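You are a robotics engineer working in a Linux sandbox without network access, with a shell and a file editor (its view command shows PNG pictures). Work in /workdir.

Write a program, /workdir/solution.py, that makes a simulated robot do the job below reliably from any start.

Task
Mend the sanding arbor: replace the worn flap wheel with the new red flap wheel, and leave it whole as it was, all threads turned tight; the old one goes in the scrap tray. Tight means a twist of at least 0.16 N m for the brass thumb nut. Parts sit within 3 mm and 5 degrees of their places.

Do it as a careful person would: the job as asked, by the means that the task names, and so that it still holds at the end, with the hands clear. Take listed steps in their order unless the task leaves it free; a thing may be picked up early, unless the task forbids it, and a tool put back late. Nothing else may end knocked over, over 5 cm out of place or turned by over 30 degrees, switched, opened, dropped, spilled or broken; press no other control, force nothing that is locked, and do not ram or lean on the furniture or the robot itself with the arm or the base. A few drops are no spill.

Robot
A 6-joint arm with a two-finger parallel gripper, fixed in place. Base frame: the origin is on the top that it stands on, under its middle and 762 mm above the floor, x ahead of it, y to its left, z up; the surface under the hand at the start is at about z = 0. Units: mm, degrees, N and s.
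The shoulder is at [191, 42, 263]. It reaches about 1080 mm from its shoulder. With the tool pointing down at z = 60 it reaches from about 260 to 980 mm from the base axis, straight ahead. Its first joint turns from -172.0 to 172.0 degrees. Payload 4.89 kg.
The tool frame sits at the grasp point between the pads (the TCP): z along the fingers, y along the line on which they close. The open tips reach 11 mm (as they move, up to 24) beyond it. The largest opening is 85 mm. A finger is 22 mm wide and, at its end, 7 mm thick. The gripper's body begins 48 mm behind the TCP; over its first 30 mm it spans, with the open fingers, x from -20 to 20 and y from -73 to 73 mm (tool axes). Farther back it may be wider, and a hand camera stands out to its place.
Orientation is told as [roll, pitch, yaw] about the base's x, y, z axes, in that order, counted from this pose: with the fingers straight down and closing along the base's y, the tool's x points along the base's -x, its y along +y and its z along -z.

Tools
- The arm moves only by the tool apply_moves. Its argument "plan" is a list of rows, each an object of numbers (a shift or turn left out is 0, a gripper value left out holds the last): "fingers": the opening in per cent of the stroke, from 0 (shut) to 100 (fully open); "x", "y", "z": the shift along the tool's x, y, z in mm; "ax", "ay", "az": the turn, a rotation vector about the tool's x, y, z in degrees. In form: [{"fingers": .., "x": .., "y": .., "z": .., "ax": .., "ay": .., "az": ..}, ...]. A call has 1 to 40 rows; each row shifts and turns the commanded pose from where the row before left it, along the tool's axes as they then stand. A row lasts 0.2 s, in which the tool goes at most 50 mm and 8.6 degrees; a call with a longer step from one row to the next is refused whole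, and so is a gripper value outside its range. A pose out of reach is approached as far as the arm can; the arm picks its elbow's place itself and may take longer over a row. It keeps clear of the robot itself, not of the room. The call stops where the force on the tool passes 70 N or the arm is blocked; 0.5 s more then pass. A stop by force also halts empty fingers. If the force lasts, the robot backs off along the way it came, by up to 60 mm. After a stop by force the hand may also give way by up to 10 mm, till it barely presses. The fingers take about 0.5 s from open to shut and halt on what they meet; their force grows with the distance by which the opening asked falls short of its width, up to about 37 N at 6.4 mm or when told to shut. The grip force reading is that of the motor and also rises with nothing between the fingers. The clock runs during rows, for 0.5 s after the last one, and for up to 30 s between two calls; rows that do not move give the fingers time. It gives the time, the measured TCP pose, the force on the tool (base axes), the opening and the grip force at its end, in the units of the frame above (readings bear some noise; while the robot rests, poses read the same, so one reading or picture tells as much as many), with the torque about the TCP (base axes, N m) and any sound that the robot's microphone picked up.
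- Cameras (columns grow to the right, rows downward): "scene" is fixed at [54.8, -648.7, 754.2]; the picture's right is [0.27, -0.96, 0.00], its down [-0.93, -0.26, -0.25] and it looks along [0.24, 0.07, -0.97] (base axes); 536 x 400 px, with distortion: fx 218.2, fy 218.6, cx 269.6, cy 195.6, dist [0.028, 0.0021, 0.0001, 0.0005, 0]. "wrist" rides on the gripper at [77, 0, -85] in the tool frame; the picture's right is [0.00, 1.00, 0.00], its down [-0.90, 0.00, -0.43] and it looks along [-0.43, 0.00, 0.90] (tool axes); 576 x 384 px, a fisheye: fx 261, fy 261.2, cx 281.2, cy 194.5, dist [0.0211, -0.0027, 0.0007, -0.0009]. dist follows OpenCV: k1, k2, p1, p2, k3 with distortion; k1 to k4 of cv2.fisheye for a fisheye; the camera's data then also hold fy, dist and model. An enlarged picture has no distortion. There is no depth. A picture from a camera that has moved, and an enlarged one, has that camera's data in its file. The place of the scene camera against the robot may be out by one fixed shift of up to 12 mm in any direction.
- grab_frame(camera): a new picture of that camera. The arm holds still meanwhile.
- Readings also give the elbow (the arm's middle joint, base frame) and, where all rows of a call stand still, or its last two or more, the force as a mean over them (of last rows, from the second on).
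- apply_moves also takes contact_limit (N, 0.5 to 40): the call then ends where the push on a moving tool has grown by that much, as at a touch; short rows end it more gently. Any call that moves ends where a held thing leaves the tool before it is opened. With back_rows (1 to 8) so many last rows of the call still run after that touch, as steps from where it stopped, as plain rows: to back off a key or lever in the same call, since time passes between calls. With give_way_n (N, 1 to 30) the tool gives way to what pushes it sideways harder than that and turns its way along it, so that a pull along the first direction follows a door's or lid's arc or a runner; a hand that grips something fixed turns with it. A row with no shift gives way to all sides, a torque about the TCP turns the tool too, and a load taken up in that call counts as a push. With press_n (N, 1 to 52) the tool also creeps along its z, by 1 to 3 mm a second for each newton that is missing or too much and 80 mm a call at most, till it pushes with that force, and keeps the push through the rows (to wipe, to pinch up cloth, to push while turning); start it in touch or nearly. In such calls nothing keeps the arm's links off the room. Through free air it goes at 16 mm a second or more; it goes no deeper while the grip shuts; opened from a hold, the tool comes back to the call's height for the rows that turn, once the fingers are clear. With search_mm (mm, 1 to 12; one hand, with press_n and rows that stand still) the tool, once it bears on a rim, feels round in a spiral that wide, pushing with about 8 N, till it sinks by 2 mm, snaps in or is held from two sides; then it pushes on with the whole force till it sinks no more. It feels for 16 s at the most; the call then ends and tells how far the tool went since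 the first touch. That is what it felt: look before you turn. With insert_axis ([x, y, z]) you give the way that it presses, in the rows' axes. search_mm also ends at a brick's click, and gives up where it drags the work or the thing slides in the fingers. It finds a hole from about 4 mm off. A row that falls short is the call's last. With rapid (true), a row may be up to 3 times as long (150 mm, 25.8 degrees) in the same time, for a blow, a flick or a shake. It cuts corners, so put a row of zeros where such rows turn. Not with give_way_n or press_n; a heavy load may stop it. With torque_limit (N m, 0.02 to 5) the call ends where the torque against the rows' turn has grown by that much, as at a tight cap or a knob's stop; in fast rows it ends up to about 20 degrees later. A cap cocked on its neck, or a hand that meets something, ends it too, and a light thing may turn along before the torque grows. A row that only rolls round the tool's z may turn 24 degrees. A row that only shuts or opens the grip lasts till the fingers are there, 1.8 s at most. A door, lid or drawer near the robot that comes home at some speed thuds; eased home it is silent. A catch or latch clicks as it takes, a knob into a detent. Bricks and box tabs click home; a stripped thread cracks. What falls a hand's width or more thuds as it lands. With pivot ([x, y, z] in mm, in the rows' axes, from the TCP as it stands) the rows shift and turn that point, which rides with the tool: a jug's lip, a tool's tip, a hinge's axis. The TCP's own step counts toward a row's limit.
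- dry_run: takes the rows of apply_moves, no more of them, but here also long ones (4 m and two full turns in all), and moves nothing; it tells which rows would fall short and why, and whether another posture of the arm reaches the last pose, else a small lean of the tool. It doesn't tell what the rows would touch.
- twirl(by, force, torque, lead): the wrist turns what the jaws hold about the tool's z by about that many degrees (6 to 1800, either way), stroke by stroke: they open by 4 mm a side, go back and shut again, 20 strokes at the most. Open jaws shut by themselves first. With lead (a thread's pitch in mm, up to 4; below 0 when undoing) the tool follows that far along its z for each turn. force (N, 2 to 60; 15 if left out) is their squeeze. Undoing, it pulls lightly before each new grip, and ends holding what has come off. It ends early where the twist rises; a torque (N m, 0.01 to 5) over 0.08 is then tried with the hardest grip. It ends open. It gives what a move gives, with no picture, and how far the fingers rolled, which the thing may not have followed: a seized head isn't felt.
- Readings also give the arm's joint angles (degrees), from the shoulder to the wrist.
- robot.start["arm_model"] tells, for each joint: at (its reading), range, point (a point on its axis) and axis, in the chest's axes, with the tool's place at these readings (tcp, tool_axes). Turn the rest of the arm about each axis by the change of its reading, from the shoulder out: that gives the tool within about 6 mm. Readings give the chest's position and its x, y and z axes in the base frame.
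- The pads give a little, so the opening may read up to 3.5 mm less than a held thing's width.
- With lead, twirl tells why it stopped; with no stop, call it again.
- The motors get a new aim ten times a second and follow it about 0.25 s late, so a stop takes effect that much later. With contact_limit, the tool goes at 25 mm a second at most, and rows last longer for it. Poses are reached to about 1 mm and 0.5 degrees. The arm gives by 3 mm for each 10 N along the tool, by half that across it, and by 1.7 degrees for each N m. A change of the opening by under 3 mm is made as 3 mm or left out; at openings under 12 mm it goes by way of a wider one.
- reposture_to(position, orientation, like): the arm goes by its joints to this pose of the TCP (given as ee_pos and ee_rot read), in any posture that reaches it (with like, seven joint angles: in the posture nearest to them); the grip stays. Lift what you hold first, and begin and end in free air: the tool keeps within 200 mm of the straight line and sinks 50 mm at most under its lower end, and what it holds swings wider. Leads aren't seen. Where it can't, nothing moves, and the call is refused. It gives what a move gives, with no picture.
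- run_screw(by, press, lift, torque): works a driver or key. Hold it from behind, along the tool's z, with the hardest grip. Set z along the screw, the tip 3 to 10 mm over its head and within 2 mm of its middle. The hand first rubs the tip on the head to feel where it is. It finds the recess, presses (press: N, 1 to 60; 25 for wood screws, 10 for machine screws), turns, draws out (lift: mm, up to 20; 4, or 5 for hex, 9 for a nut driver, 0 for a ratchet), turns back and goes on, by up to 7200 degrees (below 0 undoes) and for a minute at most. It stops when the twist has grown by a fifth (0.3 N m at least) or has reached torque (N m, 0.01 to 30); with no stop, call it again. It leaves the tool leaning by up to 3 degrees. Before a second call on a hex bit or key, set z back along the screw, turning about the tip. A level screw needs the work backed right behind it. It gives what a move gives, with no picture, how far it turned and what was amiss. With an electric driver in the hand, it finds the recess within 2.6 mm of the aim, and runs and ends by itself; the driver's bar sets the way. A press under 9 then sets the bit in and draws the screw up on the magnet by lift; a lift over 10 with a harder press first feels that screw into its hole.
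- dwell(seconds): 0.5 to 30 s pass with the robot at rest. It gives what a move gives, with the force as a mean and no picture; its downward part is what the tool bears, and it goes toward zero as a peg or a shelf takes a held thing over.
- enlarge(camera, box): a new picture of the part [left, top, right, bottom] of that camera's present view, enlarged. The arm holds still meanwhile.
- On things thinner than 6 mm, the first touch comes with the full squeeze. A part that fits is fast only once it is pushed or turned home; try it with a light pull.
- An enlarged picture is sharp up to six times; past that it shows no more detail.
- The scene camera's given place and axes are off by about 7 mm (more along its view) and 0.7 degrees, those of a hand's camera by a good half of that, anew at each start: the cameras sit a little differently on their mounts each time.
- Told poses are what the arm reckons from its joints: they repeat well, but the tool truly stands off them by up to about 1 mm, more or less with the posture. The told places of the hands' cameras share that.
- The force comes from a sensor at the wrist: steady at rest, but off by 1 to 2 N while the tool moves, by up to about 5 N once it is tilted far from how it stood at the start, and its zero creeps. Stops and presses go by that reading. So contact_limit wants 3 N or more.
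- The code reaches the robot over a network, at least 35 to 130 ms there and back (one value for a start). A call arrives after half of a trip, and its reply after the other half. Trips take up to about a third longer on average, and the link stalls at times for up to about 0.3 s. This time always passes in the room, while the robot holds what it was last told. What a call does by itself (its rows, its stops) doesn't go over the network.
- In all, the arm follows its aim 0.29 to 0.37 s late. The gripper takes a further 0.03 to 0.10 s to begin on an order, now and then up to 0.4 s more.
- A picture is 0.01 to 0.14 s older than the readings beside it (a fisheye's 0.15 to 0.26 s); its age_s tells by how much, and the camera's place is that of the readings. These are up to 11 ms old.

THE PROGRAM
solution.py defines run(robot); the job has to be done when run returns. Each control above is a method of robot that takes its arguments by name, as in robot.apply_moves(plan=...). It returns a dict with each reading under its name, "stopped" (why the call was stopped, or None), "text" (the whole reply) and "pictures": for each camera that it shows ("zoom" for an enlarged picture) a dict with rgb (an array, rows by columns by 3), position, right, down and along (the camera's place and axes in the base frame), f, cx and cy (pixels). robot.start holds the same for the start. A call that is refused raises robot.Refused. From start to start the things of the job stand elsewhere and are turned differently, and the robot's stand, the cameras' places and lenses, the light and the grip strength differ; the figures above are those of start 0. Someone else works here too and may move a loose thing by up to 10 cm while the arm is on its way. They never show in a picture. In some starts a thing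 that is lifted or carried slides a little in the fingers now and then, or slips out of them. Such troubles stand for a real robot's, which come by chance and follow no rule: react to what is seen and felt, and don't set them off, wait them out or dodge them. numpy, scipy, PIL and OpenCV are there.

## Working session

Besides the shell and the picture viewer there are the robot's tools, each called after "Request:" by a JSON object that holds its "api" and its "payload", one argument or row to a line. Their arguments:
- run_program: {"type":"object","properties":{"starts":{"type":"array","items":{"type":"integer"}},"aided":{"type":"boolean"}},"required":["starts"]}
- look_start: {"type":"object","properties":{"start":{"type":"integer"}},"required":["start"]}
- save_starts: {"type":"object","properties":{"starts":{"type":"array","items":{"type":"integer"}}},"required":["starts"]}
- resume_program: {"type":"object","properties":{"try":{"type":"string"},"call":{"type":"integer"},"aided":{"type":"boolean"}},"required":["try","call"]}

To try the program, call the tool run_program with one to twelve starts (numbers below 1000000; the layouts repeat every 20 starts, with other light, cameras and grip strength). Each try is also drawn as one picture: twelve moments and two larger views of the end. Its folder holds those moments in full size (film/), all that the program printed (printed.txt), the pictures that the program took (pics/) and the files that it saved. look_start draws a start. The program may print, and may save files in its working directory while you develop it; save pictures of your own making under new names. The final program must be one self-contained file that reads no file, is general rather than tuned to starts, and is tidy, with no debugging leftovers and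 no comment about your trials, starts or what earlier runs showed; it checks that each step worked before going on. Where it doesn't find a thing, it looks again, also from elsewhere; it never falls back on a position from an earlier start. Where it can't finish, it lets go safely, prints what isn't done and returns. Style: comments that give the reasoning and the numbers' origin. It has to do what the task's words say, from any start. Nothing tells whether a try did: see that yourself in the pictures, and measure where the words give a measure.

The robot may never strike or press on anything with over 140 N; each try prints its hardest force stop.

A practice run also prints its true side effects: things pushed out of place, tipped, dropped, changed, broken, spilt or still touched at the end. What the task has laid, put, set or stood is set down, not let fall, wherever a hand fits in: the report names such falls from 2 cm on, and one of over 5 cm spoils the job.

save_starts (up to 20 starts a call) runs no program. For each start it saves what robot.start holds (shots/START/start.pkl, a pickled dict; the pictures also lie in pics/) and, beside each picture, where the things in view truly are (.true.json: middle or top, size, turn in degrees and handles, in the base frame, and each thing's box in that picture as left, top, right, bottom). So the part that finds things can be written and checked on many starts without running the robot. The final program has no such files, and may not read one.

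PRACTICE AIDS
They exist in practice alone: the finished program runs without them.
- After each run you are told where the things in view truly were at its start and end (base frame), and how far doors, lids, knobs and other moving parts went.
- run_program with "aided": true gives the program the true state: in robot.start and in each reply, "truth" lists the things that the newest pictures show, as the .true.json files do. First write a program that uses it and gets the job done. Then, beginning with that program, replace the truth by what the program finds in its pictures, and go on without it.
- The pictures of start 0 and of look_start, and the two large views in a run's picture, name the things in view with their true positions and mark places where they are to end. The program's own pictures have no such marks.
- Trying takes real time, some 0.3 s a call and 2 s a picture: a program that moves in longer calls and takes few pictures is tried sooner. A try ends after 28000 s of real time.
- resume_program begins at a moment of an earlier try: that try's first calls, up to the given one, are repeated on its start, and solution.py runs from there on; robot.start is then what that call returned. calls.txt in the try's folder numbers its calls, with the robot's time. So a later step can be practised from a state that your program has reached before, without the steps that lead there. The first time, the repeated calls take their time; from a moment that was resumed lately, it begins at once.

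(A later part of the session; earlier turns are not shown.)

```bash
cd /workdir; cat dev/p2_arm.py dev/p3_bench.py
```

```text
# ---------------------------------------------------------------- the arm

class Setback(Exception):
    """A step went wrong in a way that looking again may mend."""


class GiveUp(Exception):
    """The job can't be finished."""


class Arm:
    """Moves given as goals in the base frame, and pictures aimed at points."""

    def __init__(self, robot):
        self.robot, self.model = robot, robot.start["arm_model"]
        self.chest = np.array(robot.start["chest position"])
        self.mount, self.laden = np.zeros(6), False
        self.note(robot.start)
        self.aim = self.axes
        self.lens = robot.start["pictures"]["wrist"]
        camera = View(self.lens)
        self.eye, self.eye_axes = (camera.eye - self.tcp) @ self.axes, self.axes.T @ camera.axes

    def note(self, reply):
        self.tcp, self.joints = np.array(reply["ee_pos"], float), np.array(reply["joint angles"], float)
        self.axes = Rotation.from_euler("xyz", reply["ee_rot"], degrees=True).as_matrix() @ hand_down(0)
        self.opening, self.twist = reply["gripper_width"], -reply["moment"][2]
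        self.force = np.array(reply.get("mean force", reply["ft_force"]), float)
        self.stopped = reply["stopped"] or ""
        # The thinnest grip, on the flange's hub, is 22 mm.
        if self.laden and (self.opening < 15 or "left the tool" in self.stopped):
            self.laden = False
            raise Setback("the part slipped out of the fingers")
        return reply

    def chain(self, joints):
        """The joints' points and axes, and the tool's place and axes, at these joint angles."""
        rotation, shift, points, axes = np.eye(3), self.chest, [], []
        for point, axis, change in zip(self.model["point"], self.model["axis"], np.subtract(joints, self.model["at"])):
            points.append(rotation @ point + shift)
            axes.append(rotation @ axis)
            rotation = rotation @ cv2.Rodrigues(np.multiply(axis, np.radians(change)))[0]
            shift = points[-1] - rotation @ point
        tool_axes = rotation @ np.transpose(self.model["tool_axes"])
        return np.array(points), np.array(axes), rotation @ self.model["tcp"] + shift, tool_axes

    def posture(self, tcp, axes):
        """Joint angles for a pose, by Newton steps from the present ones; None if the joints' ranges don't allow it."""
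        joints = self.joints.copy()
        joints[6] -= wrap(yaw_of(axes) - yaw_of(self.axes))
        for _ in range(30):
            points, lines, at, turned = self.chain(joints)
            miss = np.r_[tcp - at, 300 * Rotation.from_matrix(axes @ turned.T).as_rotvec()]
            if np.linalg.norm(miss) < 1:
                joints[6] = wrap(joints[6])
                low, high = np.transpose(self.model["range"])
                # The elbow stays well bent: the model is good to 6 mm, and a stretched arm can't be steered.
                margin = np.array([3, 3, -1, 16, 3, 3, 2])
                return joints if np.all((joints > low + margin) & (joints < high - margin)) else None
            step = np.linalg.lstsq(np.c_[np.cross(lines, at - points), 300 * lines].T, miss, rcond=None)[0]
            joints += np.degrees(step) * min(1, 0.4 / np.abs(step).max())
        return None

    def nearest(self, goal, axes):
        """The goal, drawn in toward the robot as far as the arm's reach demands."""
        inward = -unit(at_height(goal, 0))
        for pull in range(0, 300, 8):
            if self.posture(goal + pull * inward, axes) is not None:
                return goal + pull * inward
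        raise Setback("the hand can't get there")

    def rows(self, plan, **options):
        """Run rows. True if they ended at a touch; any other early end is a setback."""
        for first in range(0, len(plan), 40):
            self.note(self.robot.apply_moves(plan=plan[first:first + 40], **options))
            if self.stopped and not options:
                raise Setback(self.stopped)
            if self.stopped:
                return True
        return False

    @staticmethod
    def line(way, start, end, roll, step, sweep):
        """Rows for a straight shift, during which the axes go from start to end by this roll about the vertical."""
        rest = Rotation.from_matrix((turn(UP, roll) @ start).T @ end).as_rotvec(degrees=True)
        count = int(max(np.linalg.norm(way) / step, (abs(roll) + np.linalg.norm(rest)) / sweep)) + 1
        plan, before = [], start
        for share in np.arange(1, count + 1) / count:
            after = turn(UP, roll * share) @ start @ Rotation.from_rotvec(rest * share, degrees=True).as_matrix()
            row = np.r_[way @ before / count, Rotation.from_matrix(before.T @ after).as_rotvec(degrees=True)]
            plan.append(dict(zip(("x", "y", "z", "ax", "ay", "az"), map(float, row))))
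            before = after
        return plan

    def route(self, goal, axes, over, step, sweep=8):
        """Rows to a pose: straight, or with over, up to that height, across and down."""
        def raised(point, turned):
            stops = [(self.nearest(at_height(point, over), turned), turned)] if point[2] < over - 3 else []
            # A pitched hand that swung round would leave the arm's reach, so it goes across upright.
            if over and angle(turned[:, 2], -UP) > 15:
                upright = hand_down(yaw_of(turned))
                stops.append((self.nearest(at_height(point, max(point[2], over)), upright), upright))
            return stops

        plan, here, turned, joints = [], self.tcp, self.axes, self.joints
        for there, aim in raised(here, turned) + raised(goal, axes)[::-1] + [(goal, axes)]:
            roll, after = wrap(yaw_of(aim) - yaw_of(turned)), self.posture(there, aim)
            if after is not None:
                # Roll the way round that the last joint allows.
                if max(angle(aim[:, 2], -UP), angle(turned[:, 2], -UP)) <= 15:
                    roll += 360 * round((joints[6] + after[0] - joints[0] - roll - after[6]) / 360)
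                joints = after
            # The arm follows 0.3 s late: a row at rest keeps it from cutting the corner.
            plan += self.line(there - here, turned, aim, roll, step, sweep) + [{}]
            here, turned = there, aim
        return plan

    def can(self, goal, axes, over=0):
        """Whether the robot itself finds a way clear; its own mast isn't in the arm's model."""
        try:
            plan = [row for row in self.route(goal, axes, over, 150, 25) if row]
            return "fall short" not in self.robot.dry_run(plan=plan)["text"]
        except Setback:
            return False

    def move(self, goal, axes=None, step=45, opening=None, over=0, **options):
        """Go to a pose. True if the move ended at a touch."""
        axes = self.aim if axes is None else axes
        plan = self.route(goal, axes, over, step)
        if opening is not None:
            plan[0]["fingers"] = min(100.0, float(opening) / 0.85)
        # Two rows at rest at the end make the force a mean, and the next picture isn't stale.
        self.aim, touched = axes, self.rows(plan + [{}], **options)
        if not touched and (np.linalg.norm(goal - self.tcp) > 8 or np.linalg.norm(axes - self.axes) > 0.15):
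            self.aim = self.axes
            raise Setback("the hand didn't get to its goal")
        return touched

    def settle(self, goal, axes=None):
        """A move with corrections, for a pose is reached only to 1 mm and the bores have 0.4 mm of play."""
        for _ in range(3):
            self.move(goal, axes)
            if gap(goal, self.tcp) < 0.6:
                break

    def rise(self, z):
        if self.tcp[2] < z - 3:
            self.move(self.nearest(at_height(self.tcp, z), self.axes), self.axes)

    def shut(self):
        self.rows([{"fingers": 0}, {}, {}])

    def open(self, opening):
        self.laden = False
        self.rows([{"fingers": min(100.0, float(opening) / 0.85)}, {}, {}])

    def twirl(self, by, **options):
        """Turn the nut; returns how far the fingers rolled. The hand may end with another yaw."""
        self.laden = False
        reply = self.note(self.robot.twirl(by=float(by), **options))
        self.laden = self.opening < 35
        self.aim = hand_down(yaw_of(self.axes))
        return abs(reply.get("fingers rolled", 0))

    def look(self, point=None, radius=0):
        """The hand camera's whole picture, or an enlargement of radius mm round a point."""
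        if point is None:
            picture = self.robot.grab_frame(camera="wrist")["pictures"]["wrist"]
        else:
            now = dict(zip(("right", "down", "along"), (self.axes @ self.eye_axes).T))
            whole = View({**self.lens, **now, "position": self.tcp + self.axes @ self.eye}, self.mount)
            # A box of 96 px is enlarged six times, beyond which there is no more detail.
            half = int(np.clip(radius * whole.px_per_mm(point), 48, 150))
            u, v = np.clip(whole.project(point), half, np.array(whole.rgb.shape[1::-1]) - half).astype(int).tolist()
            box = [u - half, v - half, u + half, v + half]
            picture = self.robot.enlarge(camera="wrist", box=box)["pictures"]["zoom"]
        return View(picture, self.mount, (self.tcp, self.axes, self.opening))

    def unfold(self, toward):
        """An arm that reaches backward over its shoulder can't stretch far: swing it round to face a point.

        It goes by upright, drawn-in postures 40 degrees apart, which keep the hand high above the bench.
        """
        if self.joints[1] > -50:
            return
        self.move(self.tcp + 120 * UP)
        first, last = self.joints[0], np.degrees(np.arctan2(toward[1], toward[0]))
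        for count, base in enumerate(np.linspace(first, last, int(abs(last - first) / 40) + 2)[1:]):
            like = [float(q) for q in (base, *((-28, 0, 112, 84) if count else (-15, 0, 90, 75)), 90, base)]
            self.note(self.robot.reposture_to(position=self.chain(like)[2].tolist(), orientation=[0, 0, 0], like=like))
        self.aim = hand_down(0)


# ---------------------------------------------------------------- the parts and the bench

class Part(Shape):
    """A part of the arbor.

    hue is its colour less the mat's, seat the height of its lower face when mounted. A grip is the height on the
    part where the pads bear, the width there, and how far the finger tips go past that height.
    """

    def __init__(self, name, solids, rims, hue, seat, grip, tilted_grip=None, flaps=0, either_way=False):
        super().__init__(solids, rims, flaps)
        self.name, self.hue, self.seat, self.either_way = name, np.array(hue), seat, either_way
        self.grip, self.tilted_grip = grip, tilted_grip or grip

    def upright_pitch(self, axis):
        """The hand's pitch that stands the part upright, given its axis in the tool's axes."""
        pitch = np.degrees(np.arctan2(axis[0], -axis[2]))
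        return (pitch + 75) % 180 - 75 if self.either_way else pitch

    def off_upright(self, pose):
        return min(pose.tilt, 180 - pose.tilt) if self.either_way else pose.tilt


# The sizes are those of the parts themselves; most rims come in pairs, being the two edges of a 0.7 mm chamfer.
WHEEL = dict(solids=[(29, 1.5, 28.5), (13.7, 0, 30)], flaps=8.4, seat=74, grip=(15, 58, 5),
             rims=[(13.7, 30), (5.1, 30), (4.4, 29.3), (26.5, 28.5), (13.7, 0), (5.1, 0), (4.4, 0.7), (26.5, 1.5)])
WORN = Part("worn flap wheel", hue=(0.21, 0.06), either_way=True, **WHEEL)
RED = Part("red flap wheel", hue=(1.06, -0.15), **WHEEL)
FLANGE = Part("clamping flange", hue=(0.23, 0.03), seat=104, grip=(8.7, 22, 3.4), tilted_grip=(2, 36, 7),
              solids=[(17.9, 0, 4), (11, 4, 13)],
              rims=[(17.9, 0.6), (17.9, 3.3), (17.2, 4), (10.9, 12.3), (10.2, 13), (5, 13), (4.4, 12.2),
                    (17.2, 0), (5, 0), (4.4, 0.8)])
NUT = Part("brass thumb nut", hue=(0.45, -0.82), seat=117.6, grip=(9.5, 29.5, 7.3),
           solids=[(14.6, 4, 15), (9, 0, 4)],
           rims=[(14.6, 14.2), (14, 15), (14.6, 4.7), (4.9, 15), (4.2, 14.2), (4.9, 0), (4.2, 0.8), (8.3, 0), (9, 0.8),
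                 (9.1, 3.3), (13.9, 4)])
SPINDLE = Part("spindle", hue=(0.23, 0.03), seat=74, grip=None,
               solids=[(17.9, -4, 0), (3.6, 0, 33), (4, 33, 51)], rims=[(17.6, 0), (4, 33), (4, 50), (3, 51)])
TRAY_HUE = np.array([0.83, -0.59])
MAT_TOP, TRAY_FLOOR, TRAY_RIM, HOLDER_TOP, SPINDLE_TIP = 12, 16, 47, 57, 125
HOLDER_HALF, TRAY_HALF = np.array([42, 52]), 70
PITCH = 1.25
# Travel height of the TCP: a held wheel hangs 30 mm below it and has to pass over the spindle.
CLEAR = 175


def likely_mats(pictures):
    """Places and headings where a green patch like the 620 x 300 mm mat lies within reach, best first."""
    charts = [Chart(View(picture), MAT_TOP * UP, 1300, 10) for picture in pictures]
    green, points = sum(chart.green().astype(np.float32) for chart in charts), charts[0].points
    offsets = np.stack(np.meshgrid(*[np.arange(-420, 421, 10)] * 2, [0]), -1)[:, :, 0]
    headings, scores = np.arange(0, 180, 15), []
    for heading in headings:
        beyond = (np.abs(offsets @ turn(UP, heading))[..., :2] - [150, 310]).max(-1)
        scores.append(cv2.filter2D(green, -1, ((beyond < 0) - 0.5 * ((beyond > 20) & (beyond < 80))).astype(np.float32)))
    reach = np.hypot(points[..., 0], points[..., 1])
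    best = np.max(scores, 0) * (reach > 300) * (reach < 1000)
    least = max(100, 0.6 * best.max())
    for _ in range(3):
        cell = np.unravel_index(best.argmax(), best.shape)
        if best[cell] > least:
            yield points[cell], headings[np.argmax(scores, 0)[cell]]
        best[np.linalg.norm(points - points[cell], axis=-1) < 300] = 0


def box_distance(points, half):
    """Signed distance, seen from above, to an upright box round the origin."""
    beyond = np.abs(points[..., :2]) - half
    return np.linalg.norm(np.maximum(beyond, 0), axis=-1) + np.minimum(beyond.max(-1), 0)


@functools.cache
def hand_points(opening):
    """Points on the hand's outside in tool axes: the fingers, which thicken toward the knuckles, camera and wrist."""
    points = [(x * min(11 + 0.15 * back, 20), side * (opening / 2 + out), tip_reach(opening) - back)
              for back in (0, 10, 25, 45, 70, 95) for out in (0, min(7 + 0.55 * max(back - 10, 0), 38))
              for x in (-1, 0, 1) for side in (-1, 1)]
    for a in np.radians(np.arange(0, 360, 30)):
        points += [(r * np.cos(a), r * np.sin(a), z) for r, z in ((40, -85), (45, -130), (50, -180), (60, -240))]
        points += [(77 + r * np.cos(a), r * np.sin(a), z) for r, z in ((18, -58), (32, -85), (25, -115))]
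    return np.array(points)


class Bench:
    """The mat and what stands on it. The mat's axes: x toward the back, where the leaflet leans, y along it."""

    def __init__(self, middle, heading, half=(150, 310)):
        # The robot works from the front.
        self.yaw = heading if middle @ turn(UP, heading)[:, 0] > 0 else heading + 180
        self.middle, self.axes, self.half = at_height(middle, 0), turn(UP, self.yaw), np.array(half)
        self.hue = self.tray = self.arbor = None

    def local(self, points, origin=None):
        return (points - at_height(self.middle if origin is None else origin, 0)) @ self.axes

    def place(self, x, y, z):
        return self.middle + self.axes @ [x, y, z]

    def on_mat(self, points, margin=0):
        return box_distance(self.local(points), self.half) < -margin

    def in_tray(self, points, margin=0):
        return box_distance(self.local(points, self.tray), TRAY_HALF) < -margin

    def floor(self, points):
        """Height of what a thing would rest on."""
        on_holder = box_distance(self.local(points, self.arbor), HOLDER_HALF - 2) < 0
        return np.select([on_holder, self.in_tray(points), self.on_mat(points)], [HOLDER_TOP, TRAY_FLOOR, MAT_TOP], 0)

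    def near(self, points):
        """On or round the mat, but short of the leaflet, which pictures the same parts."""
        return self.on_mat(points, -300) & (self.local(points)[..., 0] < self.half[0] + 30)

    def coloured(self, chart, hue, within):
        return self.near(chart.points) & (np.linalg.norm(chart.hue - self.hue - hue, axis=-1) < within)

    def clutter(self, view, centre, half):
        """Points of the mat that something covers, the tray and the holder aside."""
        chart = Chart(view, at_height(centre, MAT_TOP + 12), half, 2)
        covered = ~self.coloured(chart, 0, 0.17) & self.on_mat(chart.points, 12) & ~self.in_tray(chart.points, -12)
        covered &= box_distance(self.local(chart.points, self.arbor), HOLDER_HALF) > 0
        return np.vstack(chart.blobs(covered, 30) + [np.empty((0, 3))])

    def clearance(self, points, clutter, stack_top):
        """The least distance from these points to anything that stands on the bench; clutter is a tree of points."""
        local, from_arbor = self.local(points), self.local(points, self.arbor)
        radial = np.hypot(from_arbor[:, 0], from_arbor[:, 1])
        uprights = [(box_distance(from_arbor, HOLDER_HALF), HOLDER_TOP), (radial - 30, stack_top),
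                    (radial - 16, SPINDLE_TIP + 8),
                    (np.abs(box_distance(self.local(points, self.tray), TRAY_HALF)) - 4, TRAY_RIM),
                    # The leaflet, 287 mm high, leans back on the wall; drill bits stand beyond the mat's end.
                    (self.half[0] + 15 + 0.4 * np.minimum(points[:, 2], 287) - local[:, 0], 1000),
                    (np.maximum(self.half[1] + 90 - np.abs(local[:, 1]), 40 - local[:, 0]), 125)]
        if clutter:
            uprights.append((clutter.query(points[:, :2], distance_upper_bound=40)[0] - 2, MAT_TOP + 32))
        return min(np.maximum(beside, points[:, 2] - top).min() for beside, top in uprights)
```

```bash
cd /workdir; cat -n dev/p4_job.py | sed -n 1,330p
```

```text
     1	
     2	
     3	# ---------------------------------------------------------------- the job
     4	
     5	# How far the hand can pitch at the mat's level: one way the camera meets the mat, the other way the wrist does.
     6	PITCHES = -40, 72
     7	# Places for pictures of the whole mat: the hand's shift toward the back and along the mat, and its roll.
     8	SURVEYS = (-50, 0, 0), (-30, 0, 180), (-100, 150, 0), (-100, -150, 0), (-200, 0, 0)
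     9	# Where the camera goes for a close look, in the mat's axes and per mm of its height: about 25 degrees aslant.
    10	SLANTS = (-0.15, 0.45), (-0.15, -0.45), (-0.55, 0), (-0.5, 0.4), (-0.5, -0.4), (0.5, 0), (0.4, 0.4), (0.4, -0.4)
    11	
    12	
    13	class Job:
    14	    def __init__(self, robot):
    15	        self.robot, self.arm, self.bench = robot, Arm(robot), None
    16	        self.where, self.fallen = {}, set()
    17	        self.stack = [SPINDLE, WORN, FLANGE, NUT]
    18	        self.held = self.in_hand = self.overview = None
    19	        self.first_views, self.blocked_yaws = [], []
    20	
    21	    # ------------------------------------------------------------ the bench
    22	
    23	    def travel(self, goal, axes=None, **options):
    24	        """Up, across and down: at travel height nothing on the mat is in the way."""
    25	        axes = hand_down(self.bench.yaw) if axes is None else axes
    26	        goal = self.arm.nearest(goal, axes)
    27	        if not self.arm.can(goal, axes, CLEAR):
    28	            raise Setback("the robot is in its own way")
    29	        self.arm.move(goal, axes, over=CLEAR, **options)
    30	
    31	    def survey(self, place=SURVEYS[0]):
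    32	        """A picture of the whole mat. From 330 mm the camera spans it and the fingers hide only what lies behind."""
    33	        back, along, roll = place
    34	        self.travel(self.bench.place(back, along, 330), hand_down(self.bench.yaw + roll),
    35	                    opening=None if self.arm.laden else 85)
    36	        self.overview = self.arm.look()
    37	        return self.overview
    38	
    39	    def surveys(self, places=SURVEYS):
    40	        """Views from further places, for what the first one hides or shows in glare."""
    41	        for place in places:
    42	            try:
    43	                yield self.survey(place)
    44	            except Setback:
    45	                if self.held and not self.arm.laden:
    46	                    raise
    47	
    48	    def find_bench(self):
    49	        """Find the mat in the first pictures, then measure it and the tray from above."""
    50	        arm, pictures = self.arm, list(self.robot.start["pictures"].values())
    51	        for _ in range(4):
    52	            for middle, heading in likely_mats(pictures):
    53	                try:
    54	                    arm.unfold(middle)
    55	                    self.bench = Bench(middle, heading)
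    56	                    if self.measure_bench():
    57	                        return
    58	                except (Setback, self.robot.Refused) as trouble:
    59	                    print(f"{trouble}; looking again")
    60	            arm.move(arm.nearest(at_height(arm.tcp, 370), hand_down(0)), hand_down(yaw_of(arm.axes) + 120))
    61	            pictures = [self.robot.grab_frame(camera=name)["pictures"][name] for name in ("scene", "wrist")]
    62	        raise GiveUp("the mat with the tray wasn't found")
    63	
    64	    def measure_bench(self):
    65	        for _ in range(4):
    66	            view, guess = next(self.surveys(), None) or self.arm.look(), self.bench
    67	            chart = Chart(view, at_height(guess.middle, MAT_TOP), 500, 3)
    68	            patches = chart.blobs(chart.green(), 30000)
    69	            if not patches:
    70	                return False
    71	            middle, sides, heading = cv2.minAreaRect(patches[0][:, :2].astype(np.float32))
    72	            bench = self.bench = Bench(at_height(middle, 0), heading + 90 * (sides[0] > sides[1]), np.sort(sides) / 2)
    73	            if gap(bench.middle, guess.middle) > 30 or abs(wrap(bench.yaw - guess.yaw)) > 10:
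    74	                continue
    75	            bench.hue = np.median(chart.hue[chart.green() & bench.on_mat(chart.points)], 0)
    76	            return self.tray_in(view) or any(map(self.tray_in, self.surveys(SURVEYS[1:])))
    77	        return False
    78	
    79	    def tray_in(self, view):
    80	        """Whether the view shows the orange tray; its place is noted."""
    81	        chart = Chart(view, at_height(self.bench.middle, (MAT_TOP + TRAY_RIM) / 2), 500, 3)
    82	        for patch in chart.blobs(self.bench.coloured(chart, TRAY_HUE, 0.24), 6000):
    83	            middle, sides, _ = cv2.minAreaRect(patch[:, :2].astype(np.float32))
    84	            if np.abs(np.array(sides) - 2 * TRAY_HALF).max() < 40:
    85	                self.bench.tray = at_height(middle, 0)
    86	                return True
    87	        return False
    88	
    89	    def find_tray(self):
    90	        if not any(map(self.tray_in, self.surveys())):
    91	            raise Setback("the tray doesn't show")
    92	
    93	    def find_arbor(self):
    94	        """Find the brass nut on the arbor, and use it to learn how the camera truly sits on the hand."""
    95	        arm, bench = self.arm, self.bench
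    96	        for view in self.surveys(SURVEYS * 2):
    97	            chart = Chart(view, at_height(bench.middle, NUT.seat + NUT.height), 400, 2)
    98	            for patch in chart.blobs(bench.coloured(chart, NUT.hue, 0.38) & bench.on_mat(chart.points), 200)[:3]:
    99	                guess = Pose(at_height(patch.mean(0), NUT.seat))
   100	                guess = find_level(NUT, arm.look(guess.at(NUT.height), 50), guess, 15, standing(NUT.seat, 3))
   101	                if guess.score < SEEN:
   102	                    continue
   103	                guess = Pose(at_height(guess.foot, NUT.seat))
   104	                views = self.views_round(guess.at(NUT.height))
   105	                mount, pose, miss = calibrate(NUT, views, guess)
   106	                if len(views) > 4 and pose.score > CLEARLY and miss < 0.8:
   107	                    arm.mount, bench.arbor = mount, at_height(pose.foot, 0)
   108	                    self.where = {part: Pose(at_height(pose.foot, part.seat)) for part in self.stack}
   109	                    self.first_views = list(self.surveys(SURVEYS[1::-1]))
   110	                    return
   111	                break
   112	        raise GiveUp("the arbor with its brass nut wasn't found")
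   113	
   114	    def views_round(self, point):
   115	        """Views for calibration. Far and near, steep and slanting ones tell the camera's tilt from its shift,
   116	        those from both sides tell its roll, and the half turn tells all these from the point's own place."""
   117	        views = []
   118	        for roll, *offset in ((0, 0, 100, 130), (0, 0, -100, 130), (0, 0, 0, 130), (0, 60, 0, 45), (0, 0, 0, 45),
   119	                              (180, 0, 0, 45), (180, 0, 0, 130)):
   120	            axes = hand_down(self.bench.yaw + roll)
   121	            with contextlib.suppress(Setback):
   122	                self.travel(point - axes @ offset, axes)
   123	                views.append(self.arm.look(point, 30))
   124	        return views
   125	
   126	    # ------------------------------------------------------------ finding a part
   127	
   128	    def stack_top(self):
   129	        """Height of the broad top of what is on the arbor: a wheel, or the spindle's collar."""
   130	        return FLANGE.seat if {WORN, RED} & set(self.stack) else SPINDLE.seat
   131	
   132	    def on_spindle(self, pose):
   133	        return gap(pose.foot, self.bench.arbor) < 5 and pose.foot[2] > HOLDER_TOP + 10 and abs(pose.axis[2]) > 0.94
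   134	
   135	    def has_colour(self, part, pose, view):
   136	        """Whether a ring on the part has its colour; red, blue, brass and grey are 0.8 or more apart."""
   137	        facing = swing(UP, view.eye - part.middle(pose))
   138	        points = part.middle(pose) + circle(0.62 * part.radius, 30, part.height / 2) @ facing.T
   139	        colours = cv2.remap(view.rgb, view.project(points)[None].astype(np.float32), None, cv2.INTER_LINEAR)[0]
   140	        return np.linalg.norm(np.median(hues(colours), 0) - self.bench.hue - part.hue) < 0.4
   141	
   142	    def floors(self, part, pose):
   143	        return self.bench.floor(part.middle(pose) + circle(0.9 * part.radius, 8))
   144	
   145	    def doubt(self, part, pose):
   146	        """No part sinks into what is under it, and one off the spindle seldom lies above that."""
   147	        above = part.lowest(pose) - self.floors(part, pose)
   148	        if above.max() < -3:
   149	            return -0.03 * (above.max() + 3)
   150	        return 0 if self.on_spindle(pose) or np.abs(above).min() <= 3 else 0.04
   151	
   152	    def close_look(self, part, middle, views):
   153	        """Add a slanting view of a point: some 40 degrees from the views so far, and not hidden by the arbor."""
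   154	        arm, bench, height = self.arm, self.bench, CLEAR + 15
   155	        rise, options = height - arm.eye[2] - middle[2], []
   156	        for count, slant in enumerate(SLANTS):
   157	            axes = hand_down(bench.yaw + 180 * (slant[0] > 0))
   158	            x, y, _ = bench.local(middle - axes @ arm.eye) + rise * np.r_[slant, 0]
   159	            spot = arm.nearest(bench.place(min(x, bench.half[0] - 60), y, height), axes)
   160	            sight = spot + axes @ arm.eye - middle
   161	            merit = min([angle(sight, view.eye - middle) for view in views] + [42]) - 1.5 * count
   162	            if gap(middle, bench.arbor) > 15:
   163	                line = middle + np.linspace(25 / rise, 0.6, 12)[:, None] * sight
   164	                merit -= max(part.radius - bench.clearance(line, None, self.stack_top()), 0)
   165	            options.append((merit - 0.01 * gap(spot, arm.tcp), spot, axes))
   166	        for _, spot, axes in sorted(options, key=lambda option: -option[0]):
   167	            with contextlib.suppress(Setback):
   168	                self.travel(spot, axes, opening=85)
   169	                return views.append(arm.look(middle, part.radius + 35))
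   170	        raise Setback("no view of that place")
   171	
   172	    def inspect(self, part, middle):
   173	        """The likeliest pose of the part near a point, from two views, or from four where two leave doubt."""
   174	        views = []
   175	        for reach in (35, 20):
   176	            for _ in range(2):
   177	                self.close_look(part, middle, views)
   178	            pose = find_any(part, views, middle, reach, lambda pose: self.doubt(part, pose))
   179	            pose.score *= any(self.has_colour(part, pose, view) for view in views)
   180	            middle = part.middle(pose)
   181	            if not FAINTLY < pose.score < CLEARLY:
   182	                break
   183	        return pose
   184	
   185	    def landing(self, part, points):
   186	        """The first of some ever lower points at which the part's middle could rest, on the arbor or beside it."""
   187	        off = np.linalg.norm((points - self.bench.arbor)[:, :2], axis=1)
   188	        tops = np.select([off < 12, off < 33], [max(part.seat, self.stack_top()), self.stack_top()],
   189	                         self.bench.floor(points))
   190	        return points[np.argmax(points[:, 2] < np.maximum(tops + 0.6 * part.height, points[-1, 2] + 1))]
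   191	
   192	    def below(self, part, spot):
   193	        return self.landing(part, at_height(spot, 0) + np.arange(150, 0, -2)[:, None] * UP)
   194	
   195	    def candidates(self, part, view):
   196	        """Spots of the part's colour. Grey shows poorly, so for that, in a view taken before, spots that changed."""
   197	        bench, mounted = self.bench, part in self.stack
   198	        level = at_height(bench.middle, (part.seat if mounted else MAT_TOP) + 0.7 * part.height)
   199	        chart = Chart(view, level, 600, 2)
   200	        mask = bench.coloured(chart, part.hue, 0.3 if part in (RED, NUT) else 0.13)
   201	        for first in self.first_views:
   202	            if part not in (RED, NUT) and gap(view.eye, first.eye) < 5:
   203	                ratio = np.log((chart.rgb + 12.0) / (Chart(first, level, 600, 2).rgb + 12.0))
   204	                changed = np.linalg.norm(ratio - np.median(ratio[chart.seen], 0), axis=-1) > 0.25
   205	                mask = changed & bench.near(chart.points) & ~bench.coloured(chart, 0, 0.12)
   206	        spots = [patch.mean(0) for patch in chart.blobs(mask, 0.5 * part.radius ** 2)]
   207	        if not mounted:
   208	            shares = (np.arange(150, 0, -2)[:, None] - view.eye[2]) / (level[2] - view.eye[2])
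   209	            spots = [self.landing(part, view.eye + shares * (spot - view.eye)) for spot in spots]
   210	        others = [other.middle(pose) for other, pose in self.where.items() if other is not part]
   211	        last = self.where[part].foot if part in self.where else bench.middle
   212	        return sorted(spots, key=lambda spot: gap(spot, last) + 300 * any(gap(spot, other) < 20 for other in others))
   213	
   214	    def guesses(self, part):
   215	        """Where the part last was, then wherever it seems to show, then all round its last place."""
   216	        last = part.middle(self.where[part]) if part in self.where else self.bench.middle
   217	        tried = [last] if part in self.where else []
   218	        yield from list(tried)
   219	        for view in self.surveys():
   220	            fresh = [spot for spot in self.candidates(part, view)
   221	                     if all(np.linalg.norm(spot - other) > 22 for other in tried)][:3]
   222	            tried += fresh
   223	            yield from fresh
   224	        for spot in last + np.vstack([circle(55, 6), circle(110, 12)]):
   225	            if self.bench.near(spot):
   226	                yield self.below(part, spot)
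   227	
   228	    def locate(self, part):
   229	        """The part's pose. If it is on the arbor, that also tells where the arbor now stands.
   230	
   231	        The search runs twice, as the part may be moved meanwhile; the second time, a poorer fit will do.
   232	        """
   233	        for enough in (SEEN, 0.75 * SEEN):
   234	            for guess in self.guesses(part):
   235	                with contextlib.suppress(Setback):
   236	                    pose = self.inspect(part, guess)
   237	                    if pose.score > enough:
   238	                        if part in self.stack and pose.tilt < 3 and abs(pose.foot[2] - part.seat) < 3:
   239	                            self.bench.arbor = at_height(pose.foot, 0)
   240	                        self.where[part] = self.rested(part, pose)
   241	                        return self.where[part]
   242	        raise GiveUp(f"the {part.name} wasn't found")
   243	
   244	    def rested(self, part, pose):
   245	        """A part that rests on a known face has that face's height, which beats what the pictures give."""
   246	        levels = np.array([part.seat]) if self.on_spindle(pose) else self.floors(part, pose)
   247	        errors = levels - part.lowest(pose)
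   248	        error = errors[np.abs(errors).argmin()]
   249	        return Pose(pose.foot + UP * error * (abs(error) < 3.5 or errors.min() > 0), pose.axis, pose.score)
   250	
   251	    def confirm(self, part, pose, reach):
   252	        """The pose, corrected by a look from where the hand is; its height and tilt are kept."""
   253	        view = self.arm.look(part.middle(pose), part.radius + 14)
   254	
   255	        def belief(trial):
   256	            return np.r_[np.degrees(trial.axis - pose.axis), trial.foot[2] - pose.foot[2]] / 0.3
   257	
   258	        seen = find_level(part, view, pose, reach, belief)
   259	        if seen.score < self.enough(pose):
   260	            raise Setback(f"the {part.name} is no longer where it was")
   261	        return seen
   262	
   263	    @staticmethod
   264	    def enough(pose):
   265	        """The score that a single look must reach; a part on its side shows fewer lines."""
   266	        return SEEN if abs(pose.axis[2]) > 0.7 else 0.6 * SEEN
   267	
   268	    def measure_in_hand(self):
   269	        """Where the held part is in the tool's axes; it may have slid since the last look."""
   270	        arm, part, last = self.arm, self.held, self.in_hand
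   271	        guess = last.carried_by(arm.tcp, arm.axes)
   272	        view = arm.look(part.middle(guess), part.radius + 12)
   273	
   274	        def belief(pose):
   275	            # The pads centre the part and square it; along and about them it is free to slide.
   276	            local = pose.seen_from(arm.tcp, arm.axes)
   277	            shift = part.middle(local) - part.middle(last)
   278	            return np.r_[shift[0] / 4, part.middle(local)[1] / 0.7, shift[2] / 1.2,
   279	                         np.degrees(local.axis - last.axis) / [4, 1.5, 4]]
   280	
   281	        pose = find_level(part, view, guess, 10, belief)
   282	        if pose.score < self.enough(last):
   283	            raise Setback(f"the {part.name} doesn't sit in the fingers as it should")
   284	        self.in_hand = pose.seen_from(arm.tcp, arm.axes)
   285	
   286	    # ------------------------------------------------------------ picking up and setting down
   287	
   288	    def clutter(self, part, view, centre, half):
   289	        """A tree of the points that other things cover: those that the view shows on the mat, and the known parts."""
   290	        points = self.bench.clutter(view, centre, half)
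   291	        if part is not self.held:
   292	            points = points[np.linalg.norm((points - centre)[:, :2], axis=1) > part.radius + 9]
   293	        known = [other.middle(pose) + circle(other.radius, 24) for other, pose in self.where.items()
   294	                 if other is not part and other not in self.stack]
   295	        return cKDTree(np.vstack([points, *known])[:, :2])
   296	
   297	    def room(self, tcp, axes, opening, clutter):
   298	        """The hand's clearance in a pose, up to the 12 mm that are enough."""
   299	        points = tcp + hand_points(round(opening)) @ axes.T
   300	        if (points[:, 2] - MAT_TOP * self.bench.on_mat(points)).min() < -0.5:
   301	            return -1000
   302	        return min(self.bench.clearance(points, clutter, self.stack_top()), 12)
   303	
   304	    def choose(self, options):
   305	        """The best of some (merit, tcp, axes) that the arm can come down to; its wrist's links are 60 mm in radius."""
   306	        arm = self.arm
   307	        for merit, tcp, axes in sorted(options, key=lambda option: -option[0]):
   308	            joints = arm.posture(tcp, axes) if merit > -500 else None
   309	            if joints is None:
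   310	                continue
   311	            wrist = arm.chain(joints)[0][4:]
   312	            if wrist[:, 2].min() < 100 or self.bench.clearance(wrist, None, self.stack_top()) < 65:
   313	                continue
   314	            if arm.posture(tcp + 70 * UP, axes) is not None and arm.can(tcp, axes, CLEAR):
   315	                return tcp, axes
   316	        raise Setback("the hand has no way to get there")
   317	
   318	    def grip_point(self, part, pose, axes):
   319	        """The TCP and the width of a grip; the finger tips' lowest corner stays 1.5 mm above what the part is on."""
   320	        height, width, bite = part.tilted_grip if pose.tilt > 12 else part.grip
   321	        tips = pose.at(height) + axes[:, 2] * bite
   322	        under = max(part.lowest(pose), MAT_TOP * self.bench.on_mat(tips + circle(width / 2 + 16, 8)).any())
   323	        tips[2] = max(tips[2], under + 1.5 + 11 * abs(axes[2, 0]))
   324	        return tips - axes[:, 2] * tip_reach(width), width
   325	
   326	    def plan_grip(self, part, pose):
   327	        """The hand's axes for a grip across the part with room round it, and if possible along its axis."""
   328	        bench, middle = self.bench, part.middle(pose)
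   329	        if self.on_spindle(pose) and pose.tilt < 90:
   330	            return hand_down(bench.yaw)
```

```bash
cd /workdir; cat -n dev/p4_job.py | sed -n 330,610p; cat dev/hook.py dev/h_flip.py
```

```text
   330	            return hand_down(bench.yaw)
   331	        x, y, _ = bench.local(middle)
   332	        with contextlib.suppress(Setback):
   333	            self.travel(bench.place(min(x + 60, bench.half[0] - 60), y, CLEAR + 15), opening=85)
   334	        clutter, options = self.clutter(part, self.arm.look(), middle, 90), []
   335	        for yaw, pitch in itertools.product(bench.yaw + np.arange(-180, 180, 10), range(PITCHES[0], 41, 4)):
   336	            axes = hand_down(yaw, pitch)
   337	            skew, lean = abs(90 - angle(axes[:, 1], pose.axis)), part.upright_pitch(pose.axis @ axes)
   338	            tcp, width = self.grip_point(part, pose, axes)
   339	            tried = sum(abs(wrap(2 * (yaw - other))) < 50 for other in self.blocked_yaws)
   340	            cost = 0.02 * abs(yaw - bench.yaw) + 0.7 * skew + 0.05 * abs(pitch) + 15 * tried
   341	            # Best is a grip that can go straight to the arbor; next, one that the hand can set upright.
   342	            cost += 0.3 * min(abs(lean), 15) + 0.3 * abs(lean - np.clip(lean, *PITCHES))
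   343	            room = self.room(tcp, axes, width + 18, clutter)
   344	            options.append((room + 4 * min(room, 1) - cost, tcp, axes))
   345	        return self.choose(options)[1]
   346	
   347	    def reach_for(self, part, pose, axes):
   348	        """Bring the open fingers round the part, looking just above it and again down there, in case it is moved."""
   349	        arm = self.arm
   350	        tcp, width = self.grip_point(part, pose, axes)
   351	        self.travel(at_height(tcp, CLEAR + 5), axes, opening=width + 18)
   352	        hover = part.highest(pose) + 45
   353	        if hover < CLEAR and arm.move(at_height(tcp, hover), contact_limit=8):
   354	            self.blocked_yaws.append(yaw_of(axes))
   355	            raise Setback(f"something is in the way above the {part.name}")
   356	        pose = self.confirm(part, pose, 12)
   357	        tcp, _ = self.grip_point(part, pose, axes)
   358	        arm.settle(at_height(tcp, arm.tcp[2]))
   359	        if arm.move(tcp, step=10, contact_limit=6) and arm.tcp[2] > tcp[2] + 2:
   360	            self.blocked_yaws.append(yaw_of(axes))
   361	            raise Setback(f"the fingers met something on the way down to the {part.name}")
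   362	        return self.confirm(part, pose, 4)
   363	
   364	    def pick(self, part, pose):
   365	        arm, mounted = self.arm, self.on_spindle(pose)
   366	        axes = self.plan_grip(part, pose)
   367	        pose = self.reach_for(part, pose, axes)
   368	        if mounted and part is NUT and pose.tilt < 90:
   369	            pose = self.unscrew(pose)
   370	        else:
   371	            arm.shut()
   372	        if abs(arm.opening - self.grip_point(part, pose, axes)[1]) > 4:
   373	            self.blocked_yaws.append(yaw_of(axes))
   374	            raise Setback(f"the fingers closed to {arm.opening} mm, not on the {part.name}")
   375	        # The pads centre the part and square it.
   376	        local = pose.seen_from(arm.tcp, arm.axes)
   377	        self.held, arm.laden, self.blocked_yaws = part, True, []
   378	        self.in_hand = part.around(part.middle(local) * [1, 0, 1], local.axis * [1, 0, 1])
   379	        self.stack = [other for other in self.stack if other is not part]
   380	        if mounted and part.lowest(pose) < SPINDLE_TIP + 3:
   381	            if self.sticks(SPINDLE_TIP + 6 - part.lowest(pose)):
   382	                raise Setback(f"the {part.name} sticks on the spindle")
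   383	        elif not mounted:
   384	            arm.rise(arm.tcp[2] + 15)
   385	            self.measure_in_hand()
   386	
   387	    def set_down(self, spots, merits, clutter):
   388	        """Set the held part down, by feel and as upright as the hand can turn it, at the best of some spots."""
   389	        arm, bench, part = self.arm, self.bench, self.held
   390	        best = np.clip(part.upright_pitch(self.in_hand.axis), *PITCHES)
   391	        options = []
   392	        for yaw, pitch in itertools.product(bench.yaw + np.arange(-180, 180, 30),
   393	                                            np.unique(np.clip(best + np.arange(-12, 13, 4), *PITCHES))):
   394	            axes = hand_down(yaw, pitch)
   395	            hanging = self.in_hand.carried_by(np.zeros(3), axes)
   396	            # A pitched finger's corner may touch the mat a few mm before the part does.
   397	            lowest = min(part.lowest(hanging), (hand_points(round(arm.opening)) @ axes[2]).min())
   398	            cost = 0.6 * part.off_upright(hanging) + part.lowest(hanging) - lowest
   399	            cost += 0.01 * abs(wrap(yaw - yaw_of(arm.axes)))
   400	            for spot, merit in zip(spots, merits):
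   401	                tcp = at_height(spot - part.middle(hanging), bench.floor(spot) - lowest)
   402	                options.append((merit + 2 * self.room(tcp, axes, arm.opening + 12, clutter) - cost, tcp, axes))
   403	        goal, axes = self.choose(options)
   404	        self.travel(goal + 42 * UP, axes)
   405	        if arm.move(goal + 8 * UP, step=10, contact_limit=5) and arm.tcp[2] > goal[2] + 14:
   406	            raise Setback(f"something is in the way of the {part.name}")
   407	        arm.move(goal - 7 * UP, step=1.5, contact_limit=4)
   408	        self.let_go()
   409	
   410	    def let_go(self):
   411	        arm, part = self.arm, self.held
   412	        self.where[part], self.held = self.in_hand.carried_by(arm.tcp, arm.axes), None
   413	        self.fallen.discard(part)
   414	        arm.open(arm.opening + 12)
   415	        arm.rise(arm.tcp[2] + 35)
   416	
   417	    def park(self):
   418	        """Set the held part on a free spot of the mat, near the arbor and rather on the robot's side."""
   419	        bench, part = self.bench, self.held
   420	        clutter = self.clutter(part, self.overview, bench.middle, 380)
   421	        spots = np.array([bench.place(x, y, 0) for x in np.arange(45 - bench.half[0], bench.half[0] - 60, 15)
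   422	                          for y in np.arange(45 - bench.half[1], bench.half[1] - 45, 15)])
   423	        room = np.minimum.reduce([clutter.query(spots[:, :2])[0],
   424	                                  box_distance(bench.local(spots, bench.arbor), HOLDER_HALF),
   425	                                  box_distance(bench.local(spots, bench.tray), TRAY_HALF)])
   426	        merits = np.minimum(room - part.radius - 40, 0) - 0.1 * np.linalg.norm(spots - bench.arbor, axis=1)
   427	        merits -= 0.03 * np.linalg.norm(spots, axis=1) + 0.05 * np.abs(bench.local(spots)[:, 0])
   428	        best = np.argsort(-merits)[:48:3]
   429	        self.set_down(spots[best], merits[best] - merits.max(), clutter)
   430	
   431	    def scrap(self):
   432	        """Set the held wheel in the tray, as near its middle as the arm reaches."""
   433	        offsets = np.array([[x, y, 0] for x in range(-24, 25, 8) for y in range(-24, 25, 8)])
   434	        self.set_down(self.bench.tray + offsets @ self.bench.axes.T, -0.15 * np.linalg.norm(offsets, axis=1), None)
   435	
   436	    def mount(self):
   437	        """Slip the held part over the spindle and down to its seat; the nut, onto its thread and tight."""
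   438	        arm, bench, part, below = self.arm, self.bench, self.held, self.stack[-1]
   439	        axes = hand_down(bench.yaw)
   440	        # With the hand 50 mm short of it, the arbor shows beside the held part.
   441	        self.travel(at_height(bench.arbor, CLEAR) - 50 * axes[:, 0], axes)
   442	        self.measure_in_hand()
   443	        try:
   444	            bench.arbor = at_height(self.confirm(below, Pose(at_height(bench.arbor, below.seat)), 12).foot, 0)
   445	        except Setback:
   446	            self.park()
   447	            self.locate(below)
   448	            raise
   449	        lean = angle(self.in_hand.axis, -UP)
   450	        if lean > 6:
   451	            return self.park()
   452	        if lean > 1.5:
   453	            axes = swing(axes @ self.in_hand.axis, UP) @ axes
   454	        hanging = axes @ self.in_hand.foot
   455	        arm.settle(at_height(bench.arbor, SPINDLE_TIP + 5) - hanging, axes)
   456	        if part is NUT:
   457	            return self.screw_on(SPINDLE_TIP - hanging[2])
   458	        seated = part.seat - hanging[2]
   459	        for _ in range(3):
   460	            arm.move(at_height(arm.tcp, seated - 5), step=2.5, contact_limit=6)
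   461	            if arm.tcp[2] < seated + 2.5:
   462	                return self.let_go()
   463	            arm.rows([{}] * 5, press_n=8, search_mm=4)
   464	            if arm.tcp[2] < seated + 1.5:
   465	                return self.let_go()
   466	        raise Setback(f"the {part.name} doesn't go down the spindle")
   467	
   468	    # ------------------------------------------------------------ the thread
   469	
   470	    def sticks(self, lift):
   471	        """Lift what is held, gently: the holder weighs 24 N and would come along. True if it doesn't follow."""
   472	        return self.arm.move(self.arm.tcp + lift * UP, step=1.5 if lift < 10 else 5, contact_limit=10)
   473	
   474	    def unscrew(self, pose):
   475	        """Turn the nut up to the spindle's tip; ends holding it, free of the thread."""
   476	        arm, height = self.arm, pose.foot[2]
   477	        above = arm.tcp[2] - height
   478	        for _ in range(16):
   479	            if height < SPINDLE_TIP - 0.3:
   480	                by = np.clip((SPINDLE_TIP - height) * 360 / PITCH, 120, 720)
   481	                height += arm.twirl(-by, force=45, lead=-PITCH) * PITCH / 360
   482	                continue
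   483	            if not arm.laden:
   484	                arm.settle(at_height(self.bench.arbor, SPINDLE_TIP + above))
   485	            arm.shut()
   486	            held = Pose(at_height(self.bench.arbor, arm.tcp[2] - above)).seen_from(arm.tcp, arm.axes)
   487	            if not self.sticks(7):
   488	                return held.carried_by(arm.tcp, arm.axes)
   489	            height -= 0.6
   490	        raise Setback("the nut doesn't come off its thread")
   491	
   492	    def screw_on(self, touch):
   493	        """Start the nut without letting go, for it would fall if the thread hadn't caught; then run it down."""
   494	        arm = self.arm
   495	        arm.move(at_height(arm.tcp, touch - 5), step=1.5, contact_limit=5)
   496	        arm.rows([{"az": min(150, 168 - arm.joints[6]) / 10}] * 10, press_n=5)
   497	        arm.aim = hand_down(yaw_of(arm.axes))
   498	        if not self.sticks(8):
   499	            raise Setback("the nut didn't catch the thread")
   500	        self.where[NUT], self.held = Pose(at_height(self.bench.arbor, NUT.seat)), None
   501	        self.fallen.discard(NUT)
   502	        self.run_down()
   503	
   504	    def run_down(self):
   505	        arm = self.arm
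   506	        for _ in range(8):
   507	            arm.twirl(720, force=30, lead=PITCH, torque=0.17)
   508	            if arm.stopped:
   509	                break
   510	        arm.open(47)
   511	        arm.rise(CLEAR)
   512	
   513	    def prove_tight(self):
   514	        """Twist the seated nut with the hardest grip until it bears well over the 0.16 N m asked for."""
   515	        arm = self.arm
   516	        self.reach_for(NUT, Pose(at_height(self.bench.arbor, NUT.seat)), hand_down(self.bench.yaw))
   517	        zero = arm.twist
   518	        arm.shut()
   519	        borne = []
   520	        for _ in range(12):
   521	            arm.rows([{"az": 1}] * 3 + [{}] * 2)
   522	            borne.append(-(arm.twist - zero))
   523	            if min(borne[-2:]) > 0.2 and len(borne) > 1:
   524	                break
   525	        arm.open(47)
   526	        arm.rise(CLEAR)
   527	        return np.mean(borne[-2:])
   528	
   529	    # ------------------------------------------------------------ the steps
   530	
   531	    def recover(self):
   532	        """After a setback: note where a lost part would have fallen, and get the hand empty and clear."""
   533	        arm, part = self.arm, self.held
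   534	        if part and not arm.laden:
   535	            self.where[part] = part.around(self.below(part, self.in_hand.carried_by(arm.tcp, arm.axes).foot), UP)
   536	            self.fallen.add(part)
   537	            self.held = None
   538	        if self.held and arm.tcp[2] < CLEAR - 10 and self.sticks(CLEAR - arm.tcp[2]):
   539	            self.let_go()
   540	        if self.held:
   541	            self.survey()
   542	            self.park()
   543	        else:
   544	            arm.open(max(arm.opening + 8, 40))
   545	        arm.rise(CLEAR)
   546	
   547	    def bring(self, part, arrived, deliver):
   548	        troubled = False
   549	        for _ in range(16):
   550	            try:
   551	                if troubled:
   552	                    self.recover()
   553	                troubled = False
   554	                pose = self.locate(part)
   555	                if arrived(part, pose):
   556	                    return
   557	                self.pick(part, pose)
   558	                deliver() if abs(part.upright_pitch(self.in_hand.axis)) < 6 else self.park()
   559	            except Setback as trouble:
   560	                print(f"{part.name}: {trouble}; looking again")
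   561	                troubled = True
   562	        raise GiveUp(f"the {part.name} couldn't be put in its place")
   563	
   564	    def aside(self, part, pose):
   565	        return part.lowest(pose) < MAT_TOP + 6 and not self.bench.in_tray(pose.foot)
   566	
   567	    def scrapped(self, part, pose):
   568	        """A part that fell into its place is still taken up and set down properly."""
   569	        self.find_tray()
   570	        lying = part.off_upright(pose) < 8 and part.lowest(pose) < TRAY_FLOOR + 5
   571	        return self.bench.in_tray(pose.foot, 0.6 * part.radius) and lying and part not in self.fallen
   572	
   573	    def seated(self, part, pose):
   574	        if self.on_spindle(pose) and pose.tilt < 4 and abs(pose.foot[2] - part.seat) < 2 and part not in self.fallen:
   575	            self.stack += [part] * (part not in self.stack)
   576	            return True
   577	        return False
   578	
   579	    def tighten(self):
   580	        twist = self.prove_tight()
   581	        if twist < 0.18:
   582	            raise GiveUp(f"the nut bears only {twist:.2f} N m")
   583	
   584	    def steps(self):
   585	        return [("find the mat and the tray", self.find_bench),
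   586	                ("find the arbor", self.find_arbor),
   587	                ("take off the nut", lambda: self.bring(NUT, self.aside, self.park)),
   588	                ("take off the flange", lambda: self.bring(FLANGE, self.aside, self.park)),
   589	                ("put the worn wheel in the tray", lambda: self.bring(WORN, self.scrapped, self.scrap)),
   590	                ("put on the red wheel", lambda: self.bring(RED, self.seated, self.mount)),
   591	                ("put on the flange", lambda: self.bring(FLANGE, self.seated, self.mount)),
   592	                ("put on the nut", lambda: self.bring(NUT, self.seated, self.mount)),
   593	                ("tighten the nut", self.tighten)]
   594	
   595	
   596	def run(robot):
   597	    job = Job(robot)
   598	    steps = job.steps()
   599	    try:
   600	        while steps:
   601	            steps[0][1]()
   602	            steps.pop(0)
   603	        job.arm.rise(260)
   604	        print("done")
   605	    except (GiveUp, Setback, robot.Refused) as trouble:
   606	        print(f"{trouble}. Not done: " + ", ".join(name for name, _ in steps))


# ================================================================ development hook
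import pickle as _pk, sys as _sys, time as _time, traceback as _tb
_LOG = open('log.txt', 'w'); _REC = []; _S = dict(n=0, truth=[], t=0)
def _log(*a): print(*a, file=_LOG, flush=True)
def _f(v, k=1): return '[' + ' '.join(f'{x:.{k}f}' for x in v) + ']'
def _who(d=2):
    f = _sys._getframe(d); out = []
    while f and len(out) < 2:
        n = f.f_code.co_name
        if n not in ('rows', 'move', 'look', 'note', 'call', 'wrapped', '<lambda>', 'travel', 'rise', 'settle'): out.append(n)
        f = f.f_back
    return '<'.join(out)
def _true(name):
    for t in _S['truth']:
        if t['name'] == name: return f"TRUE {t['centre']} y{t['yaw']} t{t['tilt']}".replace('.0', '').replace(',', '')
    return ''
class _Spy:
    def __init__(s, r):
        s._r = r; s.Refused = r.Refused; s.start = {k: v for k, v in r.start.items() if k != 'truth'}
    def __getattr__(s, name):
        def call(**kw):
            if 'before' in _S: _S['before'](s, name, kw)
            r = getattr(s._r, name)(**kw); _S['n'] += 1
            if r.get('truth'): _S['truth'] = r['truth']
            for p in r.get('pictures', {}).values(): p['n'] = _S['n']; p['truth'] = r.get('truth')
            if 'ee_pos' in r:
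                _S['t'] = r['t']
                o = ' '.join(f'{k}={v}' for k, v in kw.items() if k not in ('plan', 'position', 'like'))
                _log(_S['n'], r['t'], name[:5], _who(), _f(r['ee_pos']), _f(r['ee_rot']), 'F', _f(r.get('mean force', r['ft_force'])), 'Mz', r['moment'][2], 'w', r['gripper_width'], o,
                     r.get('fingers rolled', ''), r.get('the tool went since the first touch', ''), (r['stopped'] or '').split(';')[0][:90], r.get('sound', ''))
            return r
        return call
def _pack(v):
    cv2.imwrite('v%03d.png' % v.data.get('n', 0), v.rgb[..., ::-1])
    return dict({k: x for k, x in v.data.items() if k != 'rgb'}, hand=v.hand, mount=_S['job'].arm.mount)
def _wrap_fit(name):
    fn = globals()[name]
    def wrapped(shape, views, guess, *a):
        t0 = _time.process_time(); p = fn(shape, views, guess, *a)
        if _who() .startswith('calibrate'): return p
        vs = views if isinstance(views, list) else [views]
        _log('    FIT', _who(), shape.name, [v.data.get('n') for v in vs], 'mid', _f(shape.middle(p)), 'axis', _f(np.degrees(p.axis[:2])), 't%.1f' % p.tilt, 'score %.2f' % p.score, _true(shape.name), '%.1fs' % (_time.process_time() - t0))
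        g = guess[0] if isinstance(guess, list) else guess
        _REC.append(dict(who=_who(), part=shape.name, views=[_pack(v) for v in vs], guess=(g.foot, g.axis) if isinstance(g, Pose) else g, fit=(p.foot, p.axis, p.score)))
        _pk.dump(_REC, open('fits.pkl', 'wb'))
        return p
    globals()[name] = wrapped
_wrap_fit('find_level'); _wrap_fit('find_any')
_cal = calibrate
def calibrate(*a):
    m, p, miss = _cal(*a); _log('    CAL', _f(m, 2), _f(p.foot), '%.2f miss %.2f' % (p.score, miss), _true(NUT.name)); return m, p, miss
_init = Job.__init__
def _job_init(s, robot): _init(s, robot); _S['job'] = s
Job.__init__ = _job_init
_print = print
def print(*a, **k):
    _print(*a, **k)
    if 'file' not in k: _print('PRINT', *a, file=_LOG, flush=True)
_run = run
def run(robot):
    try: _run(_Spy(robot))
    except Exception:
        _log(_tb.format_exc()); raise

# ---- dev: throw parts into odd poses
import random as _rnd
_park = Job.park
_done = {}
def _odd_park(s):
    part = s.held; k = _done.get(part, 0); _done[part] = k + 1
    if k or not s.arm.laden: return _park(s)
    _toss(s)
def _toss(s):
    arm, b, part = s.arm, s.bench, s.held
    r = _rnd.Random(int(arm.tcp[0] * 10 + arm.tcp[2] * 1000 + b.arbor[1] * 100))
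    mode = r.choice(['flip', 'flip', 'edge', 'fling'])
    if mode == 'flip':
        axes = hand_down(b.yaw + 180, r.uniform(55, 75)); spot = b.arbor + b.axes @ [r.uniform(70, 110), r.uniform(-60, 100), r.uniform(185, 200)]
    else:
        axes = hand_down(b.yaw + r.uniform(-60, 60)); spot = b.arbor + ring(r.uniform(8, 55), r.uniform(0, 6.28), 175)
    s.travel(spot, axes)
    way = ring(40, r.uniform(0, 6.28), 0) @ axes if mode == 'fling' else np.zeros(3)
    row = dict(zip('xyz', map(float, way)))
    _log('TOSS', mode, part.name)
    arm.rows([dict(row, fingers=min(100., (arm.opening + 15) / .85)), row, {}, {}, {'fingers': 0}, {}, {}, {}])
Job.park = _odd_park
_scrap = Job.scrap
def _odd_scrap(s):
    k = _done.get(s.held, 0); _done[s.held] = k + 1
    return _scrap(s) if k else _toss(s)
Job.scrap = _odd_scrap
_mount = Job.mount
def _odd_mount(s):
    if s.held is RED and RED not in _done:
        _done[RED] = 1; return _toss(s)
    return _mount(s)
Job.mount = _odd_mount
```

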